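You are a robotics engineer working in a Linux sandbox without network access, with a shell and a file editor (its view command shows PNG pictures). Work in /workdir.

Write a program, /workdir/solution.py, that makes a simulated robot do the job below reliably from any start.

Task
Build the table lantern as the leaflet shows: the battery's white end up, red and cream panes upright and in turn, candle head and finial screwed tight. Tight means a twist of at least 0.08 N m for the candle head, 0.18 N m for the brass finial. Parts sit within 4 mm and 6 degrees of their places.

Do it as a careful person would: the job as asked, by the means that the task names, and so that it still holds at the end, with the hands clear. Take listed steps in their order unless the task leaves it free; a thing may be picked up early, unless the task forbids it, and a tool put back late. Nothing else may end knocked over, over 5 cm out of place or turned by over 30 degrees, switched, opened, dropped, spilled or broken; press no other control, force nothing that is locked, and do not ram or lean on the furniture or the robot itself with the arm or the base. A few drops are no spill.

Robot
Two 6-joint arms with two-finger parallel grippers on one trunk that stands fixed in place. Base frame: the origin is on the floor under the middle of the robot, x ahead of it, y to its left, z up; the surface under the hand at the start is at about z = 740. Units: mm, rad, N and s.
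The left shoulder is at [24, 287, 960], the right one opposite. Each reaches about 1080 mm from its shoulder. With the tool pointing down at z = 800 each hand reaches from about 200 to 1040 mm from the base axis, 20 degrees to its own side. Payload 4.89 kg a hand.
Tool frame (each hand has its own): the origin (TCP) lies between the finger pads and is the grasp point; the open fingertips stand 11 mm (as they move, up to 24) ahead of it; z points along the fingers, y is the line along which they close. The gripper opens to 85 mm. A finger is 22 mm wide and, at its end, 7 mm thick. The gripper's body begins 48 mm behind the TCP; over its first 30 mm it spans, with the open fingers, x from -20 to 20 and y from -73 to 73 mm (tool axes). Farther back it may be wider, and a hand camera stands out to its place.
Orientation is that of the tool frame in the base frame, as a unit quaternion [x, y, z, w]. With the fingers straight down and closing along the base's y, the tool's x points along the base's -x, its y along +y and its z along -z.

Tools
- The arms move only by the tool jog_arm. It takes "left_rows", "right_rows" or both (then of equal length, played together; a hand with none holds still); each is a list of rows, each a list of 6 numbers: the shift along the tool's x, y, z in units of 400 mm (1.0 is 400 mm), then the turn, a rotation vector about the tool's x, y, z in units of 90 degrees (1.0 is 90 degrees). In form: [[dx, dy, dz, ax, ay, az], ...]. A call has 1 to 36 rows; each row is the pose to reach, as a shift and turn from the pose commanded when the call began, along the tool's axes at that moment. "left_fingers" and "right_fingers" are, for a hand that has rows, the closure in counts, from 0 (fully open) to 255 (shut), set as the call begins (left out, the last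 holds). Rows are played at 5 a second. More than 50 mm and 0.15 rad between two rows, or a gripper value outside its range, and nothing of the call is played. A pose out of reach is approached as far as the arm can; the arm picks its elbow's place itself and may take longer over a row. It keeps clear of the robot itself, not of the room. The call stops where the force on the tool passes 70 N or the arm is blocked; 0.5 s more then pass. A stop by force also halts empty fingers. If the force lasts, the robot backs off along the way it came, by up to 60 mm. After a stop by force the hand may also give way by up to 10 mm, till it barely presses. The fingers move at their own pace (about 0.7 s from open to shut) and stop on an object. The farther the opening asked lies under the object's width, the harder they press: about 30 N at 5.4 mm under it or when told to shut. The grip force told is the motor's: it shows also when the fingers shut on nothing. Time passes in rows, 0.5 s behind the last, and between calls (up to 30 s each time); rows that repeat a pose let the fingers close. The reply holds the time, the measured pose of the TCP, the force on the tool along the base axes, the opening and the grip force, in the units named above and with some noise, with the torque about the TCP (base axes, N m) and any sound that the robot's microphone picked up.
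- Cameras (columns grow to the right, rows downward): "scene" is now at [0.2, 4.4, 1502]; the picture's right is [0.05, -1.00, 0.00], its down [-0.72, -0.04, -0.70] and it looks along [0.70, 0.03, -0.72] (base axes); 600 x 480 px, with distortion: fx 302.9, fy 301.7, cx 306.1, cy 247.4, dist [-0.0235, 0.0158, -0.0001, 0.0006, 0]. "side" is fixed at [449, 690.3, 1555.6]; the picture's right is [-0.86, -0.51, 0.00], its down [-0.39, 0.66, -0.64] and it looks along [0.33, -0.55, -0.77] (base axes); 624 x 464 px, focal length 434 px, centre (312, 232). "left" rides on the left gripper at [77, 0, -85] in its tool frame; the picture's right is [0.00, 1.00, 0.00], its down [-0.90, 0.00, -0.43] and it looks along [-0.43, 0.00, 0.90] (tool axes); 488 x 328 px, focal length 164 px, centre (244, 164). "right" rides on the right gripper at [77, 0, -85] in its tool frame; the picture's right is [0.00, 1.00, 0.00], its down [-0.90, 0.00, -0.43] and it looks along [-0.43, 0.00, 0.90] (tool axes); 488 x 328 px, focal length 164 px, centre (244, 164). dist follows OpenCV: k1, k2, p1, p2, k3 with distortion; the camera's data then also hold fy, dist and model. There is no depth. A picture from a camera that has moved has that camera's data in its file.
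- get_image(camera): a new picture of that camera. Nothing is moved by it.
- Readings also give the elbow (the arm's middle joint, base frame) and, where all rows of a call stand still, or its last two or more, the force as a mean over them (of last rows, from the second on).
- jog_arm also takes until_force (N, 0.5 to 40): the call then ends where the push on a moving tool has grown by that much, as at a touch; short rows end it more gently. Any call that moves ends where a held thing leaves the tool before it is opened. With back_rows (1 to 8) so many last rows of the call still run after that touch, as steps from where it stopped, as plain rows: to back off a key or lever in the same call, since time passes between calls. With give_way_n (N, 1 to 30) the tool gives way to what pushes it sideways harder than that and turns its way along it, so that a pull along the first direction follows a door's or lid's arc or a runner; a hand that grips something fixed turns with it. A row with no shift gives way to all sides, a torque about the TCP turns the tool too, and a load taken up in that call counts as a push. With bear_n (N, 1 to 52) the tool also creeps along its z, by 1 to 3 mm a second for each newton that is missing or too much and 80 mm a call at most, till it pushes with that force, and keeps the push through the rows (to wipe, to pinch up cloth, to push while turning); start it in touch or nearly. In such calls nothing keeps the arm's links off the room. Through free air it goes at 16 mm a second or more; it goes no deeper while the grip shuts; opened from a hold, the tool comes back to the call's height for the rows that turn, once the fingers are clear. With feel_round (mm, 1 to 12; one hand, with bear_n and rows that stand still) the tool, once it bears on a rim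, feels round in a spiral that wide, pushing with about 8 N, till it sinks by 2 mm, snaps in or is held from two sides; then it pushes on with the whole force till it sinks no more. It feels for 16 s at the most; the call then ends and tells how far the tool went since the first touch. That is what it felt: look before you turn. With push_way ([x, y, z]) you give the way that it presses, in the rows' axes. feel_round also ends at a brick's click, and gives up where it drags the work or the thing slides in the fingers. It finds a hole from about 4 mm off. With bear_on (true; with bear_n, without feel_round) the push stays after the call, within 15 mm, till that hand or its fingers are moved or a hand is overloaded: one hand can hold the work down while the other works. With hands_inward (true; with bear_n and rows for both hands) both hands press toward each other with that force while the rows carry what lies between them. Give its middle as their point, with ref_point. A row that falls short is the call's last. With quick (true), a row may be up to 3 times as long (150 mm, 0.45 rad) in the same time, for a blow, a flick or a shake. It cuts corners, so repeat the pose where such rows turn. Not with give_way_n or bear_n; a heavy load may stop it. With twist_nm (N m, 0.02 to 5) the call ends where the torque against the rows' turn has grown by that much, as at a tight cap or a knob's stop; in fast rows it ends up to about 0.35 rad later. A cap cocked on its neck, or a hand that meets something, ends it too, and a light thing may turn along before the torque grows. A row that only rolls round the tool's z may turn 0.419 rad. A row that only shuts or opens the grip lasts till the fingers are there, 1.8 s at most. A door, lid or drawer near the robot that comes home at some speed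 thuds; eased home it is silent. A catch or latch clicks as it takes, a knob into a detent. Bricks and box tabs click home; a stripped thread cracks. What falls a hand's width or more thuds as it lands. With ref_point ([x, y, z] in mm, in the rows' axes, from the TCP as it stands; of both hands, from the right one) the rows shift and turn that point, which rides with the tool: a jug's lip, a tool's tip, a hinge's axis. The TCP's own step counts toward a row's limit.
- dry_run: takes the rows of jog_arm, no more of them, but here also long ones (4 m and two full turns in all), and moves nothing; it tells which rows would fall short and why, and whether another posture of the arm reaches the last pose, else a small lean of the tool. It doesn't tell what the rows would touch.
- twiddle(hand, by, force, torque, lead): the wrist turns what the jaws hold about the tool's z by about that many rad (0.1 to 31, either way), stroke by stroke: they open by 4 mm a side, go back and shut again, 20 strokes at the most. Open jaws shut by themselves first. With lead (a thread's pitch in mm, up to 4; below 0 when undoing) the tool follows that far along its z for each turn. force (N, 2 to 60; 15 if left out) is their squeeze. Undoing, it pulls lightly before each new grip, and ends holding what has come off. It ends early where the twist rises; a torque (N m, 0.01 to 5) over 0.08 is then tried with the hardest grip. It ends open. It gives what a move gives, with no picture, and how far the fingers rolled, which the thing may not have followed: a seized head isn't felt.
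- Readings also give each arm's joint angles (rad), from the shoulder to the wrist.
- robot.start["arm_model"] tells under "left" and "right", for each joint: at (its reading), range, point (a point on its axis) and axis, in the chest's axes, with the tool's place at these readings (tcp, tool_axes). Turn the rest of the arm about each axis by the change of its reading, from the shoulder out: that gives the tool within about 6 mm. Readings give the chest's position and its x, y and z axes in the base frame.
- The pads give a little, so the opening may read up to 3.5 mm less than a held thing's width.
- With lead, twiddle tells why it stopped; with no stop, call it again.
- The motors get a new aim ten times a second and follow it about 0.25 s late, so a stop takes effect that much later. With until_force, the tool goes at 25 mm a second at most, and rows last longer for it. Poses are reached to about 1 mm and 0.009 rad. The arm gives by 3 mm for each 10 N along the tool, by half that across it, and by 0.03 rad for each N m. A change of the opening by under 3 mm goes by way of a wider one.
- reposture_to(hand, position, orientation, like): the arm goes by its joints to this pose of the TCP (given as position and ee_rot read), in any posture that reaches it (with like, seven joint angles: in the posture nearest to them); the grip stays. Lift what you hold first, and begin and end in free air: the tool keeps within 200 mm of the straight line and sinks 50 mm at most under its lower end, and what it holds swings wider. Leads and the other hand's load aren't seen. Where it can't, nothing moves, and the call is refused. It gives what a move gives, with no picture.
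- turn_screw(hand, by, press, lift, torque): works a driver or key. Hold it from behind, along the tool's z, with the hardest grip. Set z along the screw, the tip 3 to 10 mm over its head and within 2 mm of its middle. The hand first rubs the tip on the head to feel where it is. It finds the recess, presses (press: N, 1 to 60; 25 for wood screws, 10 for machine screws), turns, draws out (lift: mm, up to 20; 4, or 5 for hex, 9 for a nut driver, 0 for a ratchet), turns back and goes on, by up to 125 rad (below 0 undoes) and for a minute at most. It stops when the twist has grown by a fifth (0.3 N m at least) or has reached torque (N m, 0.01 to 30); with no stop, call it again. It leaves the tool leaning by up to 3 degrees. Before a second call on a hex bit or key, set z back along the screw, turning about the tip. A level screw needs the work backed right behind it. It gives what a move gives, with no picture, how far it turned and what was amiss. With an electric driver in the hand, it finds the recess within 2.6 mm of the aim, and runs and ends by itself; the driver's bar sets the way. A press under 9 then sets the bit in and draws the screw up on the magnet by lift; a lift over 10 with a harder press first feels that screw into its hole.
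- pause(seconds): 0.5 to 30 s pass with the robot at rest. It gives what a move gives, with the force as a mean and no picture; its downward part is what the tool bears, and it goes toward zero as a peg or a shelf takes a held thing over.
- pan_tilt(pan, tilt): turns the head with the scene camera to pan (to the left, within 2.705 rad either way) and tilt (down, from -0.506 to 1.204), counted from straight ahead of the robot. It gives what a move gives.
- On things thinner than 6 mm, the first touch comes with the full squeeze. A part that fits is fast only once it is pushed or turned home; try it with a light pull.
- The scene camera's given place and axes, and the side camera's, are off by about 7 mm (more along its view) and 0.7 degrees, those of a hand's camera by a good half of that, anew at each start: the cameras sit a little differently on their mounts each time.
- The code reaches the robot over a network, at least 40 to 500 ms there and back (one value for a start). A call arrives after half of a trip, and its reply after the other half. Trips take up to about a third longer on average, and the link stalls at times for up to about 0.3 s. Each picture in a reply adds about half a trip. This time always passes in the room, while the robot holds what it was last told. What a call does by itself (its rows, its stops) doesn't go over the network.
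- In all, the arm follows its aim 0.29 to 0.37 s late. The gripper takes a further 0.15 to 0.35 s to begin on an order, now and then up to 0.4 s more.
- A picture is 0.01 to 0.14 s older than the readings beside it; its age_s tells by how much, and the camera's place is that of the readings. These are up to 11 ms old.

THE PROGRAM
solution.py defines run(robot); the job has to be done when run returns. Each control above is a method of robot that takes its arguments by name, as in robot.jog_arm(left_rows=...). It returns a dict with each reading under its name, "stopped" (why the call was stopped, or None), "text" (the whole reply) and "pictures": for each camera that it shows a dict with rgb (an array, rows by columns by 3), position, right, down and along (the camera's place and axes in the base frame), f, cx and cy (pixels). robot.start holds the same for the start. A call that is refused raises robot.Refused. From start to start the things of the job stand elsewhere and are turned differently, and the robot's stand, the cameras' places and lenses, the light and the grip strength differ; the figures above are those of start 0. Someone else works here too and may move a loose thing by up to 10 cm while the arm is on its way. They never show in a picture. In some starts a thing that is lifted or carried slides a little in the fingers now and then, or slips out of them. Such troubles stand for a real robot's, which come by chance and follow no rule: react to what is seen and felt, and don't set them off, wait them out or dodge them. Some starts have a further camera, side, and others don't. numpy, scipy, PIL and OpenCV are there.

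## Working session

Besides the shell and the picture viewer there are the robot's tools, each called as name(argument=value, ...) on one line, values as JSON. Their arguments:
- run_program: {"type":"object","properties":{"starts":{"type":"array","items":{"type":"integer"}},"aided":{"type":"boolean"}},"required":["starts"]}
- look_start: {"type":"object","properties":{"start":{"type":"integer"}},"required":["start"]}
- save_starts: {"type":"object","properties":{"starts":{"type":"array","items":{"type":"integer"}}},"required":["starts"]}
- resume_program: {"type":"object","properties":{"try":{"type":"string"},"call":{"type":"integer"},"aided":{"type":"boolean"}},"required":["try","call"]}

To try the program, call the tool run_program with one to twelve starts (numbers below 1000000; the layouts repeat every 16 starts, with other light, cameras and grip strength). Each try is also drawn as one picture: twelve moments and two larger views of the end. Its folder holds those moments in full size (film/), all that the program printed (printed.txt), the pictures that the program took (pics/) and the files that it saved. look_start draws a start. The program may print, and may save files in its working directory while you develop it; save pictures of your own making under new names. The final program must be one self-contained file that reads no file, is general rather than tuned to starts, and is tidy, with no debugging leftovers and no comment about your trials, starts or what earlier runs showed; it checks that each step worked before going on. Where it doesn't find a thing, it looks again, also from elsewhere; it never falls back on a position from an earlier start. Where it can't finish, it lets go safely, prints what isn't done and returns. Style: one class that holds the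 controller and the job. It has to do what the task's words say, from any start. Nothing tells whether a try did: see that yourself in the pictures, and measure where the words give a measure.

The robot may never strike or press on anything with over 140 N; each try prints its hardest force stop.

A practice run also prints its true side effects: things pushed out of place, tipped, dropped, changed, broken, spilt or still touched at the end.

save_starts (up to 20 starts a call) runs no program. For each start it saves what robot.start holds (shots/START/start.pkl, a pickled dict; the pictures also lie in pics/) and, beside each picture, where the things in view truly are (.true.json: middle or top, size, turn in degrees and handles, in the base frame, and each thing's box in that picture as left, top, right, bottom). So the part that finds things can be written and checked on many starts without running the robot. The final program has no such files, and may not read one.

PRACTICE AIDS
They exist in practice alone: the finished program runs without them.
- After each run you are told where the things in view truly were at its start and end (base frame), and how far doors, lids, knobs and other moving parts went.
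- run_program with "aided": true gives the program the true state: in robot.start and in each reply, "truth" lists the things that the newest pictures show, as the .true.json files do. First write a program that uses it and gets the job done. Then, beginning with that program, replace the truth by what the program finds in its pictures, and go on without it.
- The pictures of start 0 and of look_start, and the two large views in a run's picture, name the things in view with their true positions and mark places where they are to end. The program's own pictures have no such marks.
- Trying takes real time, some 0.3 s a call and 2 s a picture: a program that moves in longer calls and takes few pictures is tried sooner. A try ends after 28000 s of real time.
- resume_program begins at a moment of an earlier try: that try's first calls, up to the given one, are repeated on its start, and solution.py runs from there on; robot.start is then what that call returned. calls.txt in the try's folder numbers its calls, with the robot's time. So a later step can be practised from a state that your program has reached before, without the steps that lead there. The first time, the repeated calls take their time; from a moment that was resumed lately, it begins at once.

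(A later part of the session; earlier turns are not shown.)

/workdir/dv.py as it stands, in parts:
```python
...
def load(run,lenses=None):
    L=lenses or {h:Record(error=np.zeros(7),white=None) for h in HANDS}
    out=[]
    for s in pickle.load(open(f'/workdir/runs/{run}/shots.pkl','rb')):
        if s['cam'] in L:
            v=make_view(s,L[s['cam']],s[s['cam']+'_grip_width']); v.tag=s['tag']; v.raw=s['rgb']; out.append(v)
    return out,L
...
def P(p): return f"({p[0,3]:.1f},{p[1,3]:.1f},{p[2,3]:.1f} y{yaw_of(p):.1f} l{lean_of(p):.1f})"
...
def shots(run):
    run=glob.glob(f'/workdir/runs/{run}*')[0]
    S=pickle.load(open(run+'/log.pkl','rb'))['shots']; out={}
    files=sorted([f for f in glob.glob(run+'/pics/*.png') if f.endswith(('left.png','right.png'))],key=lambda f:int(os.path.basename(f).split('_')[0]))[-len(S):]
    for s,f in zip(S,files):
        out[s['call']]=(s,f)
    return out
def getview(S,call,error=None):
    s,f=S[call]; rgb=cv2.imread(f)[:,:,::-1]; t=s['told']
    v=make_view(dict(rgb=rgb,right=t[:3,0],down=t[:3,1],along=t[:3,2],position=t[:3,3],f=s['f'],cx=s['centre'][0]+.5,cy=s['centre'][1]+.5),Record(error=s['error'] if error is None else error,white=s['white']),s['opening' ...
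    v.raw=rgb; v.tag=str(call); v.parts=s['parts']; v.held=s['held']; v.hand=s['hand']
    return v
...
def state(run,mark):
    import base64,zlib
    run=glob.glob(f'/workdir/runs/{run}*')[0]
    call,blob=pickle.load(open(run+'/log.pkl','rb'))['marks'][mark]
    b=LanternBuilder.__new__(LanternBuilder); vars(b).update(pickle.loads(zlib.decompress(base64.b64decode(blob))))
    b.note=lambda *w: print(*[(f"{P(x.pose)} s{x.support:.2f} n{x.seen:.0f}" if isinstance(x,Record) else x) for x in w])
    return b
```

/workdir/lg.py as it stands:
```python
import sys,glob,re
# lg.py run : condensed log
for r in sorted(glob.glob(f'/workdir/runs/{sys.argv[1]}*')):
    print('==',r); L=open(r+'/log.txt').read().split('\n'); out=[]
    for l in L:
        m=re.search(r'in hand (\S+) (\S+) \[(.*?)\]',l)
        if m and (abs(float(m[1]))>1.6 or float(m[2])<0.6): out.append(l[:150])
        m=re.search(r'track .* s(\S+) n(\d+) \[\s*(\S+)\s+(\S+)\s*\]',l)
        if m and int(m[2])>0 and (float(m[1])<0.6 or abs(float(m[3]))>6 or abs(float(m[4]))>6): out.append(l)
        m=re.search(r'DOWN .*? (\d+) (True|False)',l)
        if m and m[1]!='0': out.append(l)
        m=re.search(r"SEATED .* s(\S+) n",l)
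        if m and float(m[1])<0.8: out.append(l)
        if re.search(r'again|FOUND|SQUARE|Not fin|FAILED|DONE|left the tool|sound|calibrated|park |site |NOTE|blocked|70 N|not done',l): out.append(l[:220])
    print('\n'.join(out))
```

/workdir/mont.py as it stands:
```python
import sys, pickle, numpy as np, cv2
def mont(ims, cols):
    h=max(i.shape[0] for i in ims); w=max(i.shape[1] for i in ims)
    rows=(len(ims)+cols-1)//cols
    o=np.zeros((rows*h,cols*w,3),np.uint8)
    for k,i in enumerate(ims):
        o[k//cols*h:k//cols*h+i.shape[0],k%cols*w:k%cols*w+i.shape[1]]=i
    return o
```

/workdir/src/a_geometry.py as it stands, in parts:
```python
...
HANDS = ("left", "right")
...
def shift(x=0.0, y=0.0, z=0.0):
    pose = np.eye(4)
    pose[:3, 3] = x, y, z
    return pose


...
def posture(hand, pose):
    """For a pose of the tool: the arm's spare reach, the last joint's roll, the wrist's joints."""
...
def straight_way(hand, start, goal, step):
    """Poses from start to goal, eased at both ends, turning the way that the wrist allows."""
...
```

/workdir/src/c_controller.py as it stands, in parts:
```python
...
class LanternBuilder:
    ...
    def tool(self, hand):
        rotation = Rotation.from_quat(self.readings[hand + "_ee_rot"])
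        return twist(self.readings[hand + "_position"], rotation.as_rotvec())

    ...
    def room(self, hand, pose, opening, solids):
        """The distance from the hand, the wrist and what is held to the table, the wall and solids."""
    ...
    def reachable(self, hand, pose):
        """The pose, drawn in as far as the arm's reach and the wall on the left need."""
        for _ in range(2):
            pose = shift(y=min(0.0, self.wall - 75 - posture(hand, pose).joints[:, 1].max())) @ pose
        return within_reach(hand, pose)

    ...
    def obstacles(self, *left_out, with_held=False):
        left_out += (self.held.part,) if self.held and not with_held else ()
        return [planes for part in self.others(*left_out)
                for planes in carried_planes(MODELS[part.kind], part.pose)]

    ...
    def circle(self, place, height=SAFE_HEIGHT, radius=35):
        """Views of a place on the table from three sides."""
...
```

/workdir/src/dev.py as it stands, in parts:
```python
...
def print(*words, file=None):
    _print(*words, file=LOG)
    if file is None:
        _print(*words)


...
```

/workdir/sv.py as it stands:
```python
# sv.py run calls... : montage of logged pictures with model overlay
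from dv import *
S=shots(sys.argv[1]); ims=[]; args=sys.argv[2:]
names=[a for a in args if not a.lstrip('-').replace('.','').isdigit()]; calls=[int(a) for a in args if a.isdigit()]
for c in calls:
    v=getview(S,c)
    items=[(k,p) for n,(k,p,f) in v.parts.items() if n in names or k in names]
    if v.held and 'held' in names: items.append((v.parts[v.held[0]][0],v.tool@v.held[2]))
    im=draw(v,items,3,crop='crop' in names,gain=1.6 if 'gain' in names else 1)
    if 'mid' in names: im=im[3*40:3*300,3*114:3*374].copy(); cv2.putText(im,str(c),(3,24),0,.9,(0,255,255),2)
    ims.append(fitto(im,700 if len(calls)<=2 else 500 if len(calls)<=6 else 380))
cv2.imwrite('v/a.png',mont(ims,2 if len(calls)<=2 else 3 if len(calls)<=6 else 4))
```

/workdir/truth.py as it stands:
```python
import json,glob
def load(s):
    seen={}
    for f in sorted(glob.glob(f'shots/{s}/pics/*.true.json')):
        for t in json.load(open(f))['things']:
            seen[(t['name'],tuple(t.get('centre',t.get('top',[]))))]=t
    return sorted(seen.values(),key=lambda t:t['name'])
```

```bash
cd /workdir; cat > t26.py <<'EOF'
from dv import *
b=state('025_start38','mishap 230'); S=shots('025_start38')
print('wall',b.wall)
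for h in HANDS:
    p=b.aim[h]; st=posture(h,p); print(h,P(p),p[:3,2],st.spare,st.roll,st.heading,st.joints)
for c in (226,237,239):
    v=getview(S,c); st=posture('left',v.tool); print(c,P(v.tool),v.tool[:3,2],round(st.spare),round(st.roll),round(st.heading))
for n,p in b.parts.items():
    if not p.frame: print(n,P(p.pose))
EOF
python3 t26.py; cat runs/025_start38/pics/*239*json 2>/dev/null | head -c 600; ls runs/025_start38/pics | tail -5; python3 - <<'EOF'
import pickle
s=pickle.load(open('/workdir/shots/0/start.pkl','rb'))
print(s['arm_model']['left'])
EOF
```

```text
wall 907.0
left (576.4,638.0,825.7 y136.3 l120.2) [ 0.62 -0.6  -0.5 ] 391.5226952130691 64.38201186275322 59.86624815153121 [[425.56 782.84 947.48]
 [379.06 702.73 985.16]
 [263.17 770.   985.16]]
right (430.0,-540.0,1120.0 y0.0 l180.0) [ 0. -0. -1.] 315.4240407397543 38.12022822720983 -38.12022822720984 [[ 430.   -540.   1362.  ]
 [ 351.33 -478.27 1362.  ]
 [ 268.61 -583.69 1362.  ]]
226 (577.6,637.7,797.5 y136.2 l120.2) [ 0.62 -0.6  -0.5 ] 391 64 60
237 (30.6,-6.8,940.0 y165.2 l179.7) [ 0. -0. -1.] 420 -119 -76
239 (-2.5,29.3,940.4 y-98.9 l179.7) [ 0. -0. -1.] 446 -19 -79
base (675.5,-5.4,740.0 y-25.9 l0.0)
leaflet (995.4,208.8,740.0 y2.4 l0.0)
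post rack (843.7,493.6,740.0 y-4.6 l0.0)
pane rack (861.4,25.4,740.0 y21.3 l0.0)
crown (630.0,492.1,740.0 y-29.0 l0.0)
roof (684.5,-234.6,740.0 y11.6 l0.0)
block (738.9,659.8,740.0 y0.7 l0.0)
chimney (653.4,134.6,740.0 y-0.0 l0.0)
candle head (618.0,243.0,740.0 y-0.0 l0.0)
finial (631.0,313.2,740.0 y-0.0 l0.0)
battery (0.0,0.0,0.0 y-0.0 l0.0)
265_left.png
277_left.json
277_left.png
280_left.json
280_left.png
{'at': [0.26093, 0.10193, 0.0, 1.60308, 1.70501, 1.5708, 0.26093], 'range': [[-2.96706, 2.96706], [-1.65806, 1.95477], [0.0, 0.0], [0.03491, 2.86234], [-1.15192, 4.76475], [-2.96706, 2.96706], [-3.05433, 3.05433]], 'point': [[60.0, 420.0, 0.0], [24.4, 286.7, 0.0], [24.4, 286.7, 0.0], [100.0, 402.1, 422.8], [475.3, 301.9, 370.3], [442.5, 179.2, 370.3], [539.2, 153.4, 270.3]], 'axis': [[0.0, 0.0, -1.0], [0.2579, 0.9662, 0.0], [0.0, 0.0, 0.0], [0.2579, 0.9662, 0.0], [-0.2579, -0.9662, 0.0], [0.9662, -0.2579, 0.0], [0.0, 0.0001, 1.0]], 'slides': [False, False, False, False, False, False, False], 'tcp': [539.2, 153.4, 128.3], 'tool_axes': [[-1.0, 0.0, 0.0], [0.0, 1.0, -0.0001], [0.0, -0.0001, -1.0]]}
```

```bash
cd /workdir; cat > t26.py <<'EOF'
from dv import *
b=state('025_start38','mishap 230'); b.readings={'left_grip_width':30,'right_grip_width':85}
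def lf(hand,pose):
    goal=b.reachable(hand,pose); start=b.aim[hand]; print(hand,P(goal)); solids=b.obstacles()
    tops=[b.reachable(hand,shift(z=1000-p[2,3])@p) for p in (start,goal)]
    for p in straight_way(hand,*tops,30):
        st=posture(hand,p); print(P(p),round(b.room(hand,p,30,solids)),round(st.roll),round(st.heading),st.joints[:,1].round())
    sys.exit()
b.look_from=lf
b.circle(np.array([590,625,764.]))
EOF
python3 t26.py
```

```text
left (584.1,659.5,940.0 y-80.2 l180.0)
(576.5,638.2,1000.0 y134.2 l120.8) 54 62 60 [788. 709. 777.]
(576.6,638.6,1000.0 y130.1 l121.9) 46 57 59 [796. 720. 790.]
(576.8,639.2,1000.0 y123.9 l123.6) 35 52 58 [807. 735. 806.]
(577.1,639.8,1000.0 y117.7 l125.3) 22 47 56 [815. 746. 820.]
(577.3,640.5,1000.0 y111.5 l127.0) 10 43 55 [820. 754. 832.]
(577.5,641.1,1000.0 y105.4 l128.8) 2 39 53 [823. 760. 840.]
(577.7,641.7,1000.0 y99.2 l130.5) -3 35 52 [824. 762. 845.]
(577.9,642.3,1000.0 y93.0 l132.2) -6 32 50 [821. 762. 848.]
(578.1,642.9,1000.0 y86.8 l133.9) -6 29 49 [817. 759. 848.]
(578.4,643.5,1000.0 y80.6 l135.6) -3 25 47 [811. 754. 845.]
(578.6,644.1,1000.0 y74.4 l137.3) 1 22 46 [802. 747. 841.]
(578.8,644.8,1000.0 y68.3 l139.0) 8 19 44 [792. 738. 834.]
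(579.0,645.4,1000.0 y62.1 l140.7) 16 15 43 [781. 727. 826.]
(579.2,646.0,1000.0 y55.9 l142.4) 26 12 41 [768. 715. 816.]
(579.5,646.6,1000.0 y49.7 l144.1) 37 8 40 [754. 702. 805.]
(579.7,647.2,1000.0 y43.5 l145.8) 48 4 38 [740. 689. 794.]
(579.9,647.8,1000.0 y37.3 l147.5) 60 0 37 [726. 675. 782.]
(580.1,648.4,1000.0 y31.2 l149.3) 73 -4 36 [712. 661. 769.]
(580.3,649.1,1000.0 y25.0 l151.0) 85 -9 35 [698. 648. 757.]
(580.6,649.7,1000.0 y18.8 l152.7) 97 -14 34 [685. 635. 745.]
(580.8,650.3,1000.0 y12.6 l154.4) 94 -19 34 [673. 622. 734.]
(581.0,650.9,1000.0 y6.4 l156.1) 92 -25 33 [662. 611. 723.]
(581.2,651.5,1000.0 y0.2 l157.8) 89 -30 33 [652. 601. 714.]
(581.4,652.1,1000.0 y-6.0 l159.5) 88 -36 32 [643. 592. 705.]
(581.6,652.7,1000.0 y-12.2 l161.2) 86 -43 32 [636. 585. 698.]
(581.9,653.4,1000.0 y-18.3 l162.9) 86 -49 32 [631. 579. 692.]
(582.1,654.0,1000.0 y-24.5 l164.6) 86 -56 32 [627. 574. 688.]
(582.3,654.6,1000.0 y-30.7 l166.3) 86 -63 33 [625. 572. 685.]
(582.5,655.2,1000.0 y-36.9 l168.0) 86 -69 33 [625. 571. 683.]
(582.7,655.8,1000.0 y-43.1 l169.8) 86 -76 34 [626. 571. 683.]
(583.0,656.4,1000.0 y-49.3 l171.5) 87 -83 34 [629. 573. 684.]
(583.2,657.0,1000.0 y-55.5 l173.2) 87 -90 35 [633. 576. 686.]
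(583.4,657.6,1000.0 y-61.6 l174.9) 87 -97 36 [639. 580. 689.]
(583.6,658.3,1000.0 y-67.8 l176.6) 87 -104 37 [645. 585. 693.]
(583.8,658.9,1000.0 y-74.0 l178.3) 88 -111 37 [652. 591. 698.]
(584.0,659.3,1000.0 y-78.2 l179.4) 88 -116 38 [657. 596. 702.]
(584.1,659.5,1000.0 y-80.2 l180.0) 88 -118 38 [659. 598. 703.]
```

```bash
cd /workdir; python3 lg.py 025 | grep -v "track base\|calibrated\|^\[[0-9]*\] park\|site" | cut -c1-200 | grep -v "in hand -\?0.0 0\.[1-5]" | head -150
```

```text
== /workdir/runs/025_start27
[52]   track candle head (594.7,93.1,740.0 y-0.0 l0.0) s0.54 n31 [-0.22  0.66]
[81]   track finial (748.7,-0.9,740.0 y-0.0 l0.0) s0.86 n68 [ 27.69 -47.78]
the finial has moved; looking again
[89] FOUND finial (748.9,-0.8,740.0 y-29.6 l0.0) s0.86 n166 (748.9,-0.8,740.0 y-29.6 l0.0) False
[267]   track post rack (900.4,344.6,740.0 y-14.2 l0.0) s0.74 n74 [-11.98   3.97]
[348]   in hand 2.25 0.72 [0.79] pinch [ 0.04 -0.01  2.68] foot [ 0.02 -0.18  2.68] [ 0.08 -0.01 -0.09]
[448]   in hand 0.75 0.59 [0.98] pinch [-0.29 -0.11 -1.18] foot [-0.29 -0.13 -1.18] [-0.03  0.   -0.18]
[475]   in hand -1.5 0.58 [0.97] pinch [-0.63  0.16 -1.99] foot [-0.68 -0.4  -1.98] [ 0.15 -0.03 -0.55]
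[498]   in hand 3.75 0.61 [1.] pinch [0.35 0.17 1.54] foot [ 0.32 -0.16  1.55] [ 0.1  -0.01 -0.26]
[679] SQUARE (693.6,36.5,740.0 y25.5 l0.0) s0.80 n128 (694.3,37.0,900.0 y-37.1 l0.0) s0.82 n328 (0.3,0.8,0.0 y-2.6 l0.0)
[701] SQUARE (693.6,36.5,740.0 y25.4 l0.0) s0.80 n133 (692.9,37.4,900.0 y-35.3 l0.0) s0.82 n329 (-1.1,0.4,0.0 y-0.8 l0.0)
DONE 705 cpu 249
== /workdir/runs/025_start28
[142]     < jog_arm heard: thud | stopped in row 17 (left hand): the held thing left the tool; the commanded pose is now the measured one
the battery slipped out of the fingers; looking again
[158] FOUND battery (750.3,253.7,746.9 y-161.4 l90.0) s0.91 n118 (750.3,253.7,746.9 y-161.4 l90.0) False
[182] FOUND battery (728.1,331.8,746.9 y39.6 l90.0) s0.92 n120 (728.1,331.8,746.9 y39.6 l90.0) False
[208] FOUND battery (644.5,256.0,740.0 y-59.0 l0.0) s0.93 n118 (644.5,256.0,740.0 y-59.0 l0.0) False
[261] DOWN candle head 1 True [-0.    0.48 28.4 ] [-2.26 -0.14  9.52]
[267] DOWN candle head 2 True [-0.23  1.68 28.36] [ 1.4  -0.35  8.05]
[273] DOWN candle head 3 True [-0.27 -1.99 29.18] [ 0.51 -0.53  7.39]
[400]   in hand 9.0 0.77 [0.87] pinch [-0.08  0.12  9.06] foot [-0.09  0.17  9.06] [-0.03 -0.   -0.01]
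[433]   in hand 5.25 0.75 [0.86] pinch [-0.17 -0.05  4.53] foot [-0.3  -0.01  4.53] [-0.02 -0.06 -0.2 ]
[493]   in hand 0.75 0.56 [0.98] pinch [-0.06  0.02 -0.6 ] foot [-0.09 -0.   -0.6 ] [ 0.02 -0.01  0.27]
[516]   in hand 7.5 0.62 [0.97] pinch [-0.12  0.08  5.91] foot [-0.16 -0.09  5.91] [ 0.09 -0.02 -0.03]
[549]   in hand 1.5 0.55 [1.] pinch [-0.02 -0.06  2.44] foot [-0.06 -0.04  2.44] [-0.01 -0.02  0.12]
[573]   in hand 1.5 0.54 [0.99] pinch [-0.14  0.14  1.09] foot [-0.22 -0.1   1.09] [ 0.13 -0.05 -0.3 ]
[591]   in hand -1.5 0.54 [0.87] pinch [-0.15  0.15 -1.21] foot [-0.19  0.03 -1.21] [ 0.07 -0.02 -0.  ]
[591] DOWN pane 1 True [  0.25   0.31 128.33] [-1.56  0.38  1.52]
[711] SQUARE (622.5,22.8,740.0 y-24.2 l0.0) s0.89 n130 (622.5,23.4,900.0 y-23.0 l0.0) s0.90 n363 (-0.3,0.6,0.0 y1.2 l0.0)
DONE 715 cpu 292
== /workdir/runs/025_start29
[246]   in hand 3.75 0.8 [0.85] pinch [0.02 0.08 3.43] foot [ 0.01 -0.06  3.43] [ 0.07 -0.01 -0.03]
[412]   in hand 5.25 0.72 [0.66] pinch [ 0.78 -0.13  3.5 ] foot [ 0.76 -0.36  3.5 ] [ 0.12 -0.01 -0.01]
[420]   in hand -0.75 0.54 [0.97] pinch [ 0.66 -0.14  2.97] foot [ 0.64 -0.41  2.98] [ 0.11 -0.01 -0.11]
[611] SQUARE (740.4,80.1,740.0 y-25.8 l0.0) s0.84 n128 (740.2,80.8,900.0 y31.3 l0.0) s0.88 n319 (0.2,0.7,0.0 y-2.9 l0.0)
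[628] SQUARE (740.6,80.0,740.0 y-26.0 l0.0) s0.83 n129 (740.1,80.5,900.0 y32.2 l0.0) s0.90 n320 (-0.2,0.7,0.0 y-1.8 l0.0)
DONE 632 cpu 241
== /workdir/runs/025_start30
[93]   in hand -1.5 0.51 [0.35 0.6 ] pinch [-1.5  -0.09 -1.18] foot [-2.63 -0.1  -1.21] [ 0.   -3.34  0.  ]
[96]   in hand 0.75 0.56 [0.52 0.54] pinch [-1.64 -0.08 -0.62] foot [-2.78 -0.08 -0.66] [ 0.   -3.34  0.  ]
[177]   track candle head (788.9,-94.5,740.0 y0.0 l0.0) s0.59 n31 [0.43 0.71]
[195] SEATED candle head (699.7,29.8,794.5 y-2.9 l0.0) s0.71 n36 [-0.14 -0.33  0.21]
[365]   track pane rack (916.9,-184.1,740.0 y-11.7 l0.0) s0.80 n78 [-1.29 -9.  ]
[480]   in hand -1.5 0.55 [0.86] pinch [ 0.01 -0.42 -1.45] foot [ 0.04 -0.45 -1.45] [ 0.02  0.01 -0.43]
[616] SQUARE (699.2,29.7,740.0 y-33.3 l0.0) s0.83 n129 (699.7,30.5,900.0 y24.4 l0.0) s0.86 n328 (0.8,0.5,0.0 y-2.4 l0.0)
DONE 620 cpu 227
== /workdir/runs/025_start31
[356]   track pane rack (800.6,-31.5,740.0 y4.4 l0.0) s0.78 n80 [-1.27 -9.39]
[429]   in hand -0.75 0.51 [0.99] pinch [ 0.02  0.06 -1.32] foot [-0.01  0.43 -1.32] [-0.2  -0.02 -0.58]
[491]   in hand -2.25 0.53 [0.86] pinch [-0.02  0.11 -2.24] foot [-0.02  0.06 -2.24] [ 0.02  0.   -0.03]
[589] SQUARE (650.1,104.3,740.0 y-28.0 l0.0) s0.85 n128 (649.7,104.5,900.0 y29.6 l0.0) s0.91 n324 (-0.3,0.4,-0.0 y-2.3 l0.0)
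DONE 593 cpu 236
== /workdir/runs/025_start32
[336]   track pane rack (854.3,-53.7,740.0 y-2.1 l0.0) s0.88 n78 [-0.56 -6.73]
[495]   in hand -2.25 0.5 [0.98] pinch [-0.03 -0.27 -2.09] foot [-0.08 -0.4  -2.09] [ 0.07 -0.03 -0.29]
[593] SQUARE (662.5,-17.7,740.0 y-29.0 l0.0) s0.83 n126 (662.7,-17.3,900.0 y27.7 l0.0) s0.90 n349 (0.4,0.3,0.0 y-3.4 l0.0)
[614] SQUARE (662.7,-17.5,740.0 y-28.7 l0.0) s0.83 n130 (662.6,-17.3,900.0 y28.8 l0.0) s0.88 n347 (0.0,0.2,-0.0 y-2.4 l0.0)
DONE 618 cpu 232
== /workdir/runs/025_start33
[343]   in hand -0.75 0.56 [0.89] pinch [-0.06 -0.01 -0.79] foot [-0.08  0.16 -0.79] [-0.09 -0.01 -0.1 ]
[569] SQUARE (669.1,47.4,740.0 y-31.9 l0.0) s0.86 n128 (669.1,47.8,900.0 y24.5 l0.0) s0.91 n280 (0.2,0.3,0.0 y-3.6 l0.0)
[589] SQUARE (669.0,47.3,740.0 y-32.0 l0.0) s0.88 n129 (669.3,47.6,900.0 y26.6 l0.0) s0.92 n279 (0.3,0.1,-0.0 y-1.3 l0.0)
DONE 593 cpu 220
== /workdir/runs/025_start34
[258] DOWN post 1 True [-0.12  0.44 17.87] [ 0.37  0.38 -0.72]
[487]   in hand -1.5 0.59 [0.73] pinch [-0.95  0.2  -3.64] foot [-0.95 -0.06 -3.65] [ 0.07  0.   -0.25]
[583]   track finial (845.0,273.1,740.0 y60.0 l0.0) s0.75 n66 [72.51  7.57]
the finial has moved; looking again
[591] FOUND finial (849.8,269.3,751.3 y17.5 l129.9) s0.69 n119 (849.8,269.3,751.3 y17.5 l129.9) False
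[594]   track finial (848.0,271.2,751.3 y14.2 l129.9) s0.43 n45 [-1.81  1.9 ]
the finial is not where it was; looking again
[601] FOUND finial (846.5,269.2,752.7 y-118.3 l139.9) s0.80 n103 (846.5,269.2,752.7 y-118.3 l139.9) False
[606]   track finial (844.6,267.8,752.7 y-115.4 l139.9) s0.56 n57 [-2.18 -2.36]
[630] FOUND finial (706.1,287.8,740.0 y-71.0 l0.0) s0.83 n168 (706.1,287.8,740.0 y-71.0 l0.0) False
[657] SEATED finial (698.5,58.0,946.3 y-87.7 l0.1) s0.79 n65 [-0.37 -0.08  0.31]
[665] SQUARE (698.8,57.5,740.0 y-26.7 l0.0) s0.74 n130 (699.7,58.4,900.0 y32.4 l0.0) s0.84 n321 (1.2,0.3,0.0 y-0.9 l0.0)
DONE 668 cpu 290
== /workdir/runs/025_start35
[232]   track post rack (816.8,322.9,740.0 y-2.4 l0.0) s0.81 n66 [ 6.24 -2.83]
[312] DOWN post 1 True [-0.28 -0.34 18.33] [-0.12 -1.82 15.6 ]
[318] DOWN post 2 True [ 0.07  2.02 17.36] [0.78 1.01 0.2 ]
[414]   track pane rack (775.6,-150.5,740.0 y1.5 l0.0) s0.89 n66 [  0.38 -11.51]
[424]   in hand 0.75 0.59 [0.89] pinch [-0.01  0.03  0.68] foot [-0.01  0.14  0.68] [-0.06 -0.    0.08]
[449]   in hand -0.75 0.52 [0.87] pinch [ 0.08 -0.16 -0.62] foot [ 0.09 -0.15 -0.62] [-0.    0.01  0.06]
[509]   in hand -0.75 0.52 [0.93] pinch [-0.02 -0.16 -1.31] foot [-0.03 -0.06 -1.31] [-0.06 -0.    0.15]
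[660] SQUARE (667.7,55.1,740.0 y-23.5 l0.0) s0.82 n124 (667.5,55.4,900.0 y34.1 l0.0) s0.88 n311 (0.0,0.3,0.0 y-2.4 l0.0)
DONE 664 cpu 240
== /workdir/runs/025_start36
[192]     < jog_arm stopped in row 10 (right hand): the held thing left the tool; the commanded pose is now the measured one
the chimney slipped out of the fingers; looking again
[212] FOUND chimney (897.0,322.2,766.3 y139.6 l90.0) s0.86 n145 (897.0,322.2,766.3 y139.6 l90.0) False
[241] FOUND chimney (664.1,304.4,766.3 y-41.0 l90.0) s0.85 n149 (739.2,239.1,766.3 y139.0 l90.0) False
Not finished: the chimney was not found. Not set in: 1 x chimney, 6 x post, 6 x pane, 1 x crown, 1 x roof, 1 x finial.
DONE 347 cpu 240
== /workdir/runs/025_start37
[95]   track candle head (696.9,122.3,740.0 y-0.0 l0.0) s0.91 n37 [ 48.04 -51.65]
the candle head has moved; looking again
[102] FOUND candle head (696.8,122.1,740.0 y0.0 l0.0) s0.93 n89 (696.8,122.1,740.0 y0.0 l0.0) False
[137]   in hand 3.0 0.8 [0.85 0.8 ] pinch [-0.05 -0.04  2.34] foot [-0.05 -0.04  2.34] [ 0. -0. -0.]
[246] DOWN candle head 1 True [-0.46 -0.4  29.41] [ 0.45 -0.25  4.82]
[289]     < jog_arm heard: thud | stopped in row 11 (left hand): the held thing left the tool; the commanded pose is now the measured one
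the post slipped out of the fingers; looking again
[304] FOUND post (613.8,235.9,749.9 y-173.9 l90.0) s0.92 n199 (755.2,251.0,749.9 y6.1 l90.0) False
[331] FOUND post (680.4,364.5,740.0 y19.8 l0.0) s0.91 n227 (680.4,364.5,740.0 y19.8 l0.0) False
[344]     < jog_arm heard: thud | stopped in row 19 (left hand): the held thing left the tool; the commanded pose is now the measured one
the post slipped out of the fingers; looking again
[359] FOUND post (680.6,302.7,749.1 y-154.7 l90.0) s0.76 n163 (809.1,363.5,749.1 y25.3 l90.0) False
[363]   track post (808.1,368.0,749.1 y25.5 l90.0) s0.58 n73 [0.44 0.7 ]
[387] FOUND post (609.7,379.3,740.0 y40.9 l0.0) s0.91 n217 (609.7,379.3,740.0 y40.9 l0.0) False
[543]   track pane rack (859.5,-39.5,740.0 y2.9 l0.0) s0.88 n82 [ -2.42 -10.08]
[592]     < jog_arm stopped in row 7 (right hand): the held thing left the tool; the commanded pose is now the measured one
the pane slipped out of the fingers; looking again
[605] FOUND pane (857.0,13.7,746.0 y2.9 l3.1) s0.90 n262 (857.0,13.7,746.0 y2.9 l3.1) True
[670]   in hand 6.75 0.64 [0.82] pinch [ 1.45 -0.27  5.95] foot [ 1.39 -0.41  5.97] [ 0.01 -0.03 -0.25]
[729]   in hand -0.75 0.57 [1.] pinch [-0.04 -0.17 -0.78] foot [-0.09  0.04 -0.78] [-0.11 -0.03 -0.25]
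[764]   track roof (666.9,-100.2,740.0 y-5.9 l0.0) s0.98 n127 [-3.03 -7.46]
[828] SQUARE (649.8,118.4,740.0 y-24.8 l0.0) s0.81 n127 (649.9,118.1,900.0 y33.1 l0.0) s0.88 n277 (-0.1,-0.3,0.0 y-2.1 l0.0)
DONE 832 cpu 421
== /workdir/runs/025_start38
[142]     < jog_arm heard: thud | stopped in row 11 (left hand): the held thing left the tool; the commanded pose is now the measured one
the battery slipped out of the fingers; looking again
[158] FOUND battery (752.4,257.3,746.9 y-113.5 l90.0) s0.94 n115 (752.4,257.3,746.9 y-113.5 l90.0) False
[188] FOUND battery (734.7,335.4,746.9 y146.7 l90.0) s0.90 n116 (734.7,335.4,746.9 y146.7 l90.0) False
[201]     < jog_arm stopped in row 8 (left hand): the held thing left the tool; the commanded pose is now the measured one
the battery slipped out of the fingers; looking again
[210] FOUND battery (685.0,368.1,746.9 y154.7 l90.0) s0.91 n110 (685.0,368.1,746.9 y154.7 l90.0) False
the left arm finds no clear way; looking again
Not finished: row 1 steps farther than a row can; nothing moved. Not set in: 1 x battery, 1 x candle head, 1 x chimney, 6 x post, 6 x pane, 1 x crown, 1 x roof, 1 x finial.
DONE 244 cpu 167
```

```bash
cd /workdir; cat > ev.py <<'EOF'
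import sys,glob,pickle
for r in sorted(glob.glob(f'/workdir/runs/{sys.argv[1]}*')):
    S=pickle.load(open(r+'/log.pkl','rb'))['shots']; t=S[-1]['truth']
    if len(sys.argv)>2: print(t); break
    print(r[-12:],[(x['name'].replace('lantern ',''),x.get('tilt')) for x in t if x.get('tilt',0)>1.5], len(t))
EOF
python3 ev.py 025 v | cut -c1-700; python3 ev.py 025
```

```text
[{'name': 'lantern base', 'centre': [694.0, 37.0, 772.0], 'size': [190.0, 165.0, 65.0], 'yaw': -154.0, 'tilt': 0, 'foot_top_z': [740.0, 805.0]}, {'name': 'lantern post', 'centre': [636.0, 77.0, 821.0], 'size': [19.0, 26.0, 142.0], 'yaw': 146.0, 'tilt': 0, 'foot_top_z': [750.0, 892.0]}, {'name': 'red lantern pane', 'centre': [729.0, 89.0, 828.0], 'size': [60.0, 4.0, 125.0], 'yaw': -34.0, 'tilt': 0, 'foot_top_z': [766.0, 891.0]}, {'name': 'lantern post', 'centre': [700.0, 108.0, 821.0], 'size': [19.0, 26.0, 142.0], 'yaw': 86.0, 'tilt': 0, 'foot_top_z': [750.0, 892.0]}, {'name': 'cream lantern pane', 'centre': [667.0, 93.0, 828.0], 'size': [60.0, 4.0, 125.0], 'yaw': 26.0, 'tilt': 0, 'foot_top_z
/025_start27 [] 16
/025_start28 [] 16
/025_start29 [] 16
/025_start30 [] 16
/025_start31 [] 16
/025_start32 [] 16
/025_start33 [] 16
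/025_start34 [] 16
/025_start35 [] 16
/025_start36 [('red pane', 2), ('cream pane', 2), ('red pane', 2), ('cream pane', 2), ('red pane', 2), ('cream pane', 2), ('frosted chimney', 180)] 16
/025_start37 [('post', 180)] 16
/025_start38 [('red pane', 2), ('cream pane', 2), ('red pane', 2), ('cream pane', 2), ('red pane', 2), ('cream pane', 2)] 16
```

```bash
cd /workdir; sed -n '/MARK roof/,/FOUND finial (706/p' runs/025_start34/log.txt | grep -v "candidate\|loose" | cut -c1-200; python3 - <<'EOF'
from dv import *
S=shots('025_start34'); print([c for c in S if 575<c<632])
S=shots('025_start37'); print([c for c in S if 285<c<392])
for c in S:
    if 283<c<392:
        print(c,[(x['centre'],x['yaw'],x['tilt']) for x in S[c][0]['truth'] if 'post' in x['name'] and (x['tilt']>5 or x['centre'][1]<400)])
EOF
python3 sv.py 025_start34 581 583 587 589 594 606 gain mid
```

```text
[575] MARK roof t 1330.0
[575] plan finial 1 24 ('left', '(-0.0,0.0,31.6 y-60.0 l180.0)', '(771.7,264.6,771.6 y-0.0 l180.0)', 14)
[581]   track finial (772.5,265.5,740.0 y60.0 l0.0) s0.79 n61 [0.8  0.89]
[583]   poor finial (770.6,264.4,740.0 y60.0 l0.0) s0.03 n67
[583]   track finial (845.0,273.1,740.0 y60.0 l0.0) s0.75 n66 [72.51  7.57]
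the finial has moved; looking again
[583] MARK mishap 583 t 1348.4
[591] FOUND finial (849.8,269.3,751.3 y17.5 l129.9) s0.69 n119 (849.8,269.3,751.3 y17.5 l129.9) False
[591] plan finial 1 108 False
[591] plan finial 108 108 ('left', '(4.0,9.7,24.0 y67.5 l120.0)', '(705.1,314.3,768.3 y-41.2 l150.0)', 35)
[591] plan finial 1 1 ('left', '(6.7,17.2,2.6 y68.7 l50.1)', '(839.4,278.4,763.8 y-41.2 l180.0)', 8)
[594]   track finial (848.0,271.2,751.3 y14.2 l129.9) s0.43 n45 [-1.81  1.9 ]
the finial is not where it was; looking again
[594] MARK mishap 594 t 1401.1
[601] FOUND finial (846.5,269.2,752.7 y-118.3 l139.9) s0.80 n103 (846.5,269.2,752.7 y-118.3 l139.9) False
[601] plan finial 1 108 False
[601] plan finial 108 108 ('left', '(6.4,-8.3,24.0 y-52.5 l120.0)', '(700.7,289.9,768.3 y-49.1 l150.0)', 35)
[601] plan finial 1 1 ('left', '(10.9,-16.5,-0.6 y-56.6 l55.1)', '(841.3,283.0,765.9 y-69.1 l165.0)', 46)
[604]   track finial (846.7,270.1,752.7 y-115.4 l139.9) s0.68 n49 [0.22 0.93]
[606]   track finial (844.6,267.8,752.7 y-115.4 l139.9) s0.56 n57 [-2.18 -2.36]
[613]   gripped 26.8 25.5 [0.9, 0.3, 4.4]
[620]     < jog_arm stopped in row 7 (left hand): touch
[620]   put down True (716.3,271.1,758.5 y-48.9 l89.9) [0.3, 0.1, 0.1]
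[630] FOUND finial (706.1,287.8,740.0 y-71.0 l0.0) s0.83 n168 (706.1,287.8,740.0 y-71.0 l0.0) False
[581, 583, 587, 589, 591, 594, 597, 599, 601, 604, 606, 615, 618, 626, 628, 630]
[287, 293, 295, 297, 300, 302, 304, 307, 309, 316, 319, 327, 329, 331, 334, 336, 343, 348, 350, 352, 355, 357, 359, 361, 363, 372, 375, 383, 385, 387, 390]
287 []
293 [([685.0, 244.0, 750.0], 96.0, 90)]
295 [([685.0, 244.0, 750.0], 96.0, 90)]
297 [([685.0, 244.0, 750.0], 96.0, 90)]
300 [([685.0, 244.0, 750.0], 96.0, 90)]
302 [([685.0, 244.0, 750.0], 96.0, 90)]
304 [([685.0, 244.0, 750.0], 96.0, 90)]
307 [([685.0, 244.0, 750.0], 96.0, 90)]
309 [([685.0, 244.0, 750.0], 96.0, 90)]
316 [([685.0, 245.0, 780.0], 96.0, 90)]
319 [([678.0, 367.0, 842.0], 20.0, 2)]
327 [([681.0, 365.0, 811.0], 20.0, 0)]
329 [([681.0, 365.0, 811.0], 20.0, 0)]
331 [([681.0, 365.0, 811.0], 20.0, 0)]
334 [([681.0, 365.0, 811.0], 20.0, 0)]
336 [([681.0, 365.0, 811.0], 20.0, 0)]
343 [([680.0, 365.0, 841.0], 20.0, 0)]
348 [([744.0, 336.0, 750.0], 115.0, 90)]
350 [([744.0, 336.0, 750.0], 115.0, 90)]
352 [([744.0, 336.0, 750.0], 115.0, 90)]
355 [([744.0, 336.0, 750.0], 115.0, 90)]
357 [([744.0, 336.0, 750.0], 115.0, 90)]
359 [([744.0, 336.0, 750.0], 115.0, 90)]
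361 [([744.0, 336.0, 750.0], 115.0, 90)]
363 [([744.0, 336.0, 750.0], 115.0, 90)]
372 [([742.0, 339.0, 781.0], 115.0, 90)]
375 [([610.0, 380.0, 842.0], 41.0, 180)]
383 [([610.0, 380.0, 811.0], 41.0, 180)]
385 [([610.0, 380.0, 811.0], 41.0, 180)]
387 [([610.0, 380.0, 811.0], 41.0, 180)]
390 [([610.0, 380.0, 811.0], 41.0, 180)]
```

View /workdir/v/a.png

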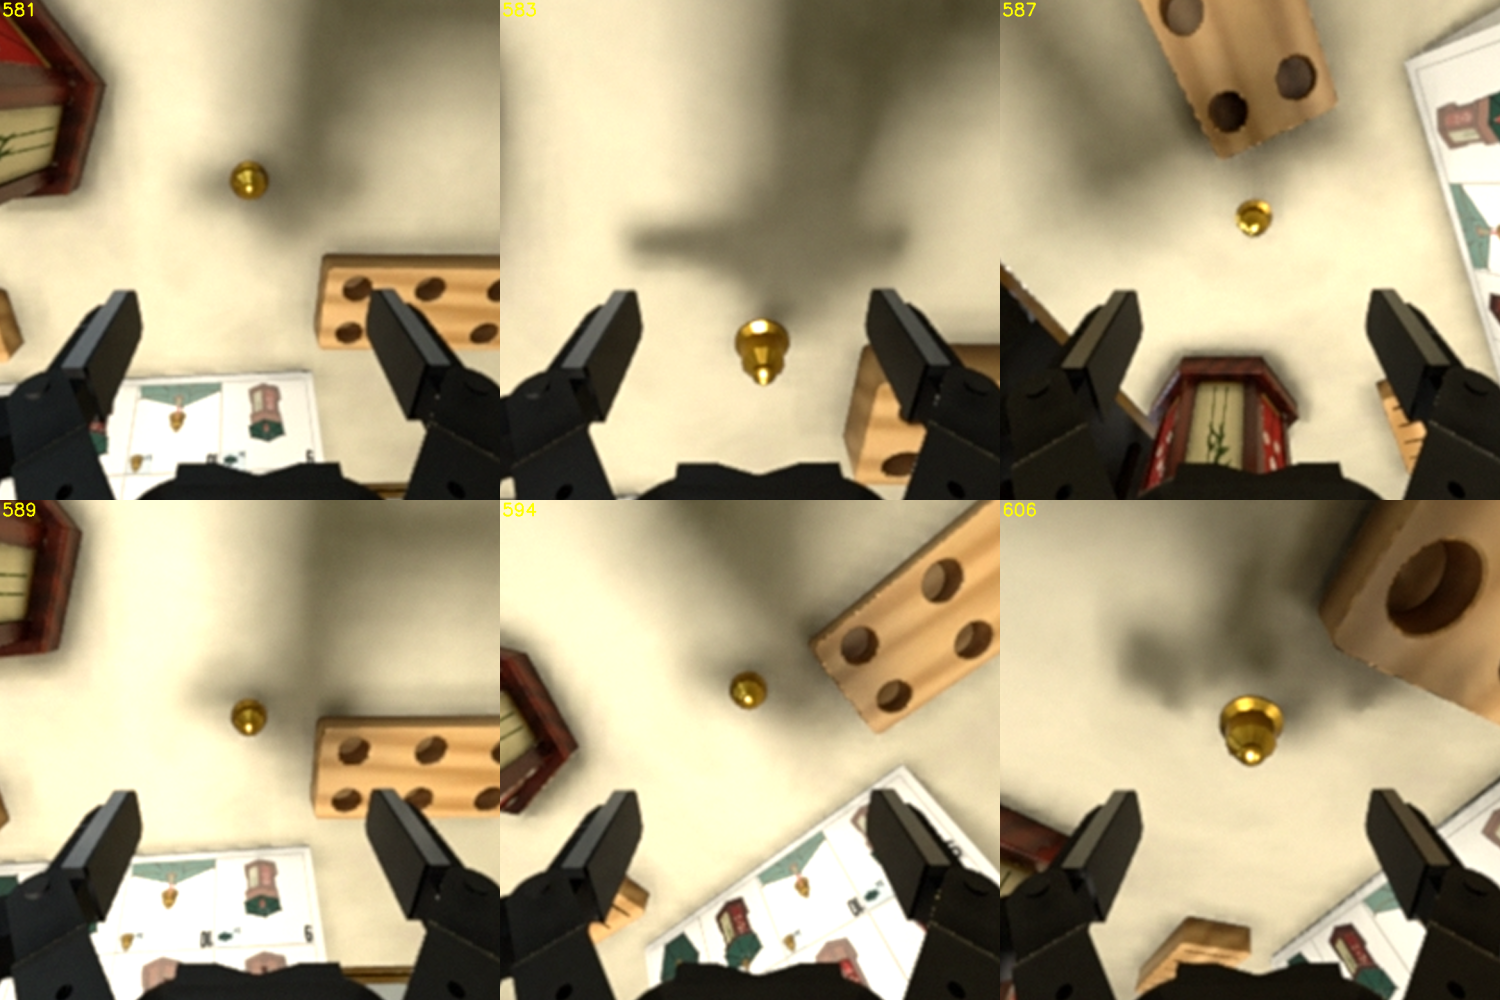

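```bash
cd /workdir; sed -n '/MARK mishap 583/,/FOUND finial (706/p' runs/025_start34/log.txt | grep "candidate\|loose" | cut -c1-200; sed -n '/finial has moved/,/FOUND finial/p' runs/025_start27/log.txt | grep "candidate\|loose" | cut -c1-200;  python3 sv.py 025_start37 307 309 361 363 gain mid
```

```text
[591]   candidate finial 0.99 (845.2,273.3,740.0 y-0.0 l0.0) s0.78 n172
[591]   candidate finial 0.4 (583.4,439.2,740.0 y-0.0 l0.0) s0.24 n70
[591]   candidate finial 0.39 (580.9,333.9,740.0 y-0.0 l0.0) s0.31 n52
[591]   candidate finial 0.37 (863.1,-90.7,740.0 y-0.0 l0.0) s0.20 n52
[591]   candidate finial 0.23 (1065.3,181.3,740.0 y-0.0 l0.0) s0.00 n0
[591]   loose finial (845.2,273.3,740.0 y-0.0 l0.0) s0.78 n172 0.42 False 1.01
[591]   loose finial (836.3,274.6,763.3 y-24.1 l130.3) s0.51 n122 0.71 False 0.96
[591]   loose finial (846.5,277.1,752.5 y59.7 l139.8) s0.79 n101 0.57 False 1.09
[591]   loose finial (849.8,269.3,751.3 y17.5 l129.9) s0.69 n119 0.75 False 1.14
[591]   loose finial (847.2,273.1,775.0 y-180.0 l180.0) s0.48 n102 0.26 False 0.6
[591]   loose finial (850.6,271.5,735.0 y151.4 l42.5) s0.55 n148 0.65 False 0.95
[591]   loose finial (841.4,267.8,735.6 y-118.2 l47.6) s0.66 n143 0.76 False 1.13
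[591]   loose finial (839.6,275.6,736.8 y-160.5 l49.6) s0.61 n144 0.55 False 0.94
[591]   loose finial (699.7,57.4,946.0 y-26.5 l0.0) s0.00 n0 -0.0 True 0.1
[591]   loose finial (680.5,118.4,740.0 y-0.0 l2.5) s0.17 n1 -0.0 True 0.11
[601]   candidate finial 0.97 (845.4,273.3,740.0 y-0.0 l0.0) s0.80 n172
[601]   candidate finial 0.4 (584.2,436.2,740.0 y-0.0 l0.0) s0.28 n74
[601]   candidate finial 0.36 (870.4,-124.0,740.0 y-0.0 l0.0) s0.49 n28
[601]   candidate finial 0.31 (582.5,336.2,740.0 y-0.0 l0.0) s0.40 n52
[601]   candidate finial 0.24 (1065.3,180.0,740.0 y-0.0 l0.0) s0.00 n0
[601]   loose finial (845.4,273.3,740.0 y-0.0 l0.0) s0.80 n172 0.27 False 0.92
[601]   loose finial (870.2,-124.3,740.0 y-0.0 l0.0) s0.55 n28 -0.0 False 0.32
[601]   loose finial (839.1,274.8,750.7 y114.3 l122.7) s0.68 n120 0.64 False 1.05
[601]   loose finial (846.3,277.3,752.2 y10.9 l140.0) s0.77 n100 0.7 False 1.16
[601]   loose finial (846.5,269.2,752.7 y-118.3 l139.9) s0.80 n103 0.79 False 1.25
[601]   loose finial (847.5,274.1,775.0 y180.0 l180.0) s0.43 n101 0.19 False 0.5
[601]   loose finial (871.5,-125.0,775.0 y-180.0 l180.0) s0.45 n45 -0.0 False 0.31
[601]   loose finial (854.0,267.6,734.9 y-67.4 l56.4) s0.56 n141 0.66 False 0.97
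[601]   loose finial (846.0,265.6,734.7 y-165.4 l49.6) s0.51 n143 0.7 False 0.95
[601]   loose finial (846.3,280.1,734.0 y63.9 l46.8) s0.56 n143 0.6 False 0.93
[601]   loose finial (699.7,57.4,946.0 y-26.5 l0.0) s0.00 n0 -0.0 True 0.1
[601]   loose finial (680.5,118.4,740.0 y-0.0 l2.3) s0.17 n1 -0.0 True 0.11
[630]   candidate finial 0.97 (706.1,287.8,740.0 y-0.0 l0.0) s0.80 n172
[630]   candidate finial 0.55 (578.0,-58.0,740.0 y-0.0 l0.0) s0.19 n53
[630]   candidate finial 0.5 (587.3,-5.7,740.0 y-0.0 l0.0) s0.32 n68
[630]   candidate finial 0.44 (579.1,157.8,740.0 y-0.0 l0.0) s0.15 n174
[630]   candidate finial 0.42 (579.1,206.2,740.0 y-0.0 l0.0) s0.20 n172
[630]   loose finial (706.1,287.8,740.0 y-0.0 l0.0) s0.80 n172 0.27 False 0.92
[630]   loose finial (708.5,284.8,750.1 y-129.7 l146.2) s0.81 n92 0.8 False 1.26
[630]   loose finial (706.1,287.8,740.0 y-71.0 l0.0) s0.83 n168 0.75 False 1.29
[630]   loose finial (701.1,288.5,751.3 y80.1 l130.9) s0.70 n116 0.52 False 0.99
[630]   loose finial (707.7,286.1,775.0 y-180.0 l180.0) s0.42 n102 0.2 False 0.51
[630]   loose finial (704.9,290.1,736.9 y49.7 l28.9) s0.70 n157 0.43 False 0.94
[630]   loose finial (707.4,285.8,775.0 y109.2 l180.0) s0.42 n102 0.5 False 0.72
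[630]   loose finial (711.7,286.9,735.5 y-100.9 l45.3) s0.69 n146 0.63 False 1.06
[630]   loose finial (844.6,267.8,752.8 y-115.3 l139.7) s0.00 n126 0.0 True 0.1
[89]   candidate finial 0.97 (749.0,-0.7,740.0 y-0.0 l0.0) s0.86 n166
[89]   candidate finial 0.68 (588.5,221.7,740.0 y-0.0 l0.0) s0.20 n118
[89]   candidate finial 0.55 (577.7,-187.4,740.0 y-0.0 l0.0) s0.24 n71
[89]   candidate finial 0.49 (581.4,-251.8,740.0 y-0.0 l0.0) s0.26 n79
[89]   candidate finial 0.5 (588.4,262.4,740.0 y-0.0 l0.0) s0.20 n68
[89]   loose finial (748.9,-0.7,740.0 y-0.0 l0.0) s0.86 n166 0.44 False 1.09
[89]   loose finial (748.7,3.4,751.1 y148.0 l138.7) s0.79 n102 0.72 False 1.2
[89]   loose finial (748.9,-0.8,740.0 y-29.6 l0.0) s0.86 n166 0.74 False 1.3
[89]   loose finial (739.5,-4.5,763.3 y-102.5 l130.3) s0.58 n121 0.69 False 1.0
[89]   loose finial (750.0,-0.2,775.0 y-180.0 l180.0) s0.46 n100 0.31 False 0.61
[89]   loose finial (751.4,-16.1,732.2 y-34.4 l48.3) s0.52 n141 0.7 False 0.96
[89]   loose finial (749.8,-0.4,775.0 y150.4 l180.0) s0.47 n100 0.59 False 0.82
[89]   loose finial (759.0,1.8,743.1 y78.2 l49.8) s0.59 n143 0.69 False 1.01
[89]   loose finial (0.1,0.0,-0.0 y0.0 l0.4) s0.14 n32 -0.02 True 0.19
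```

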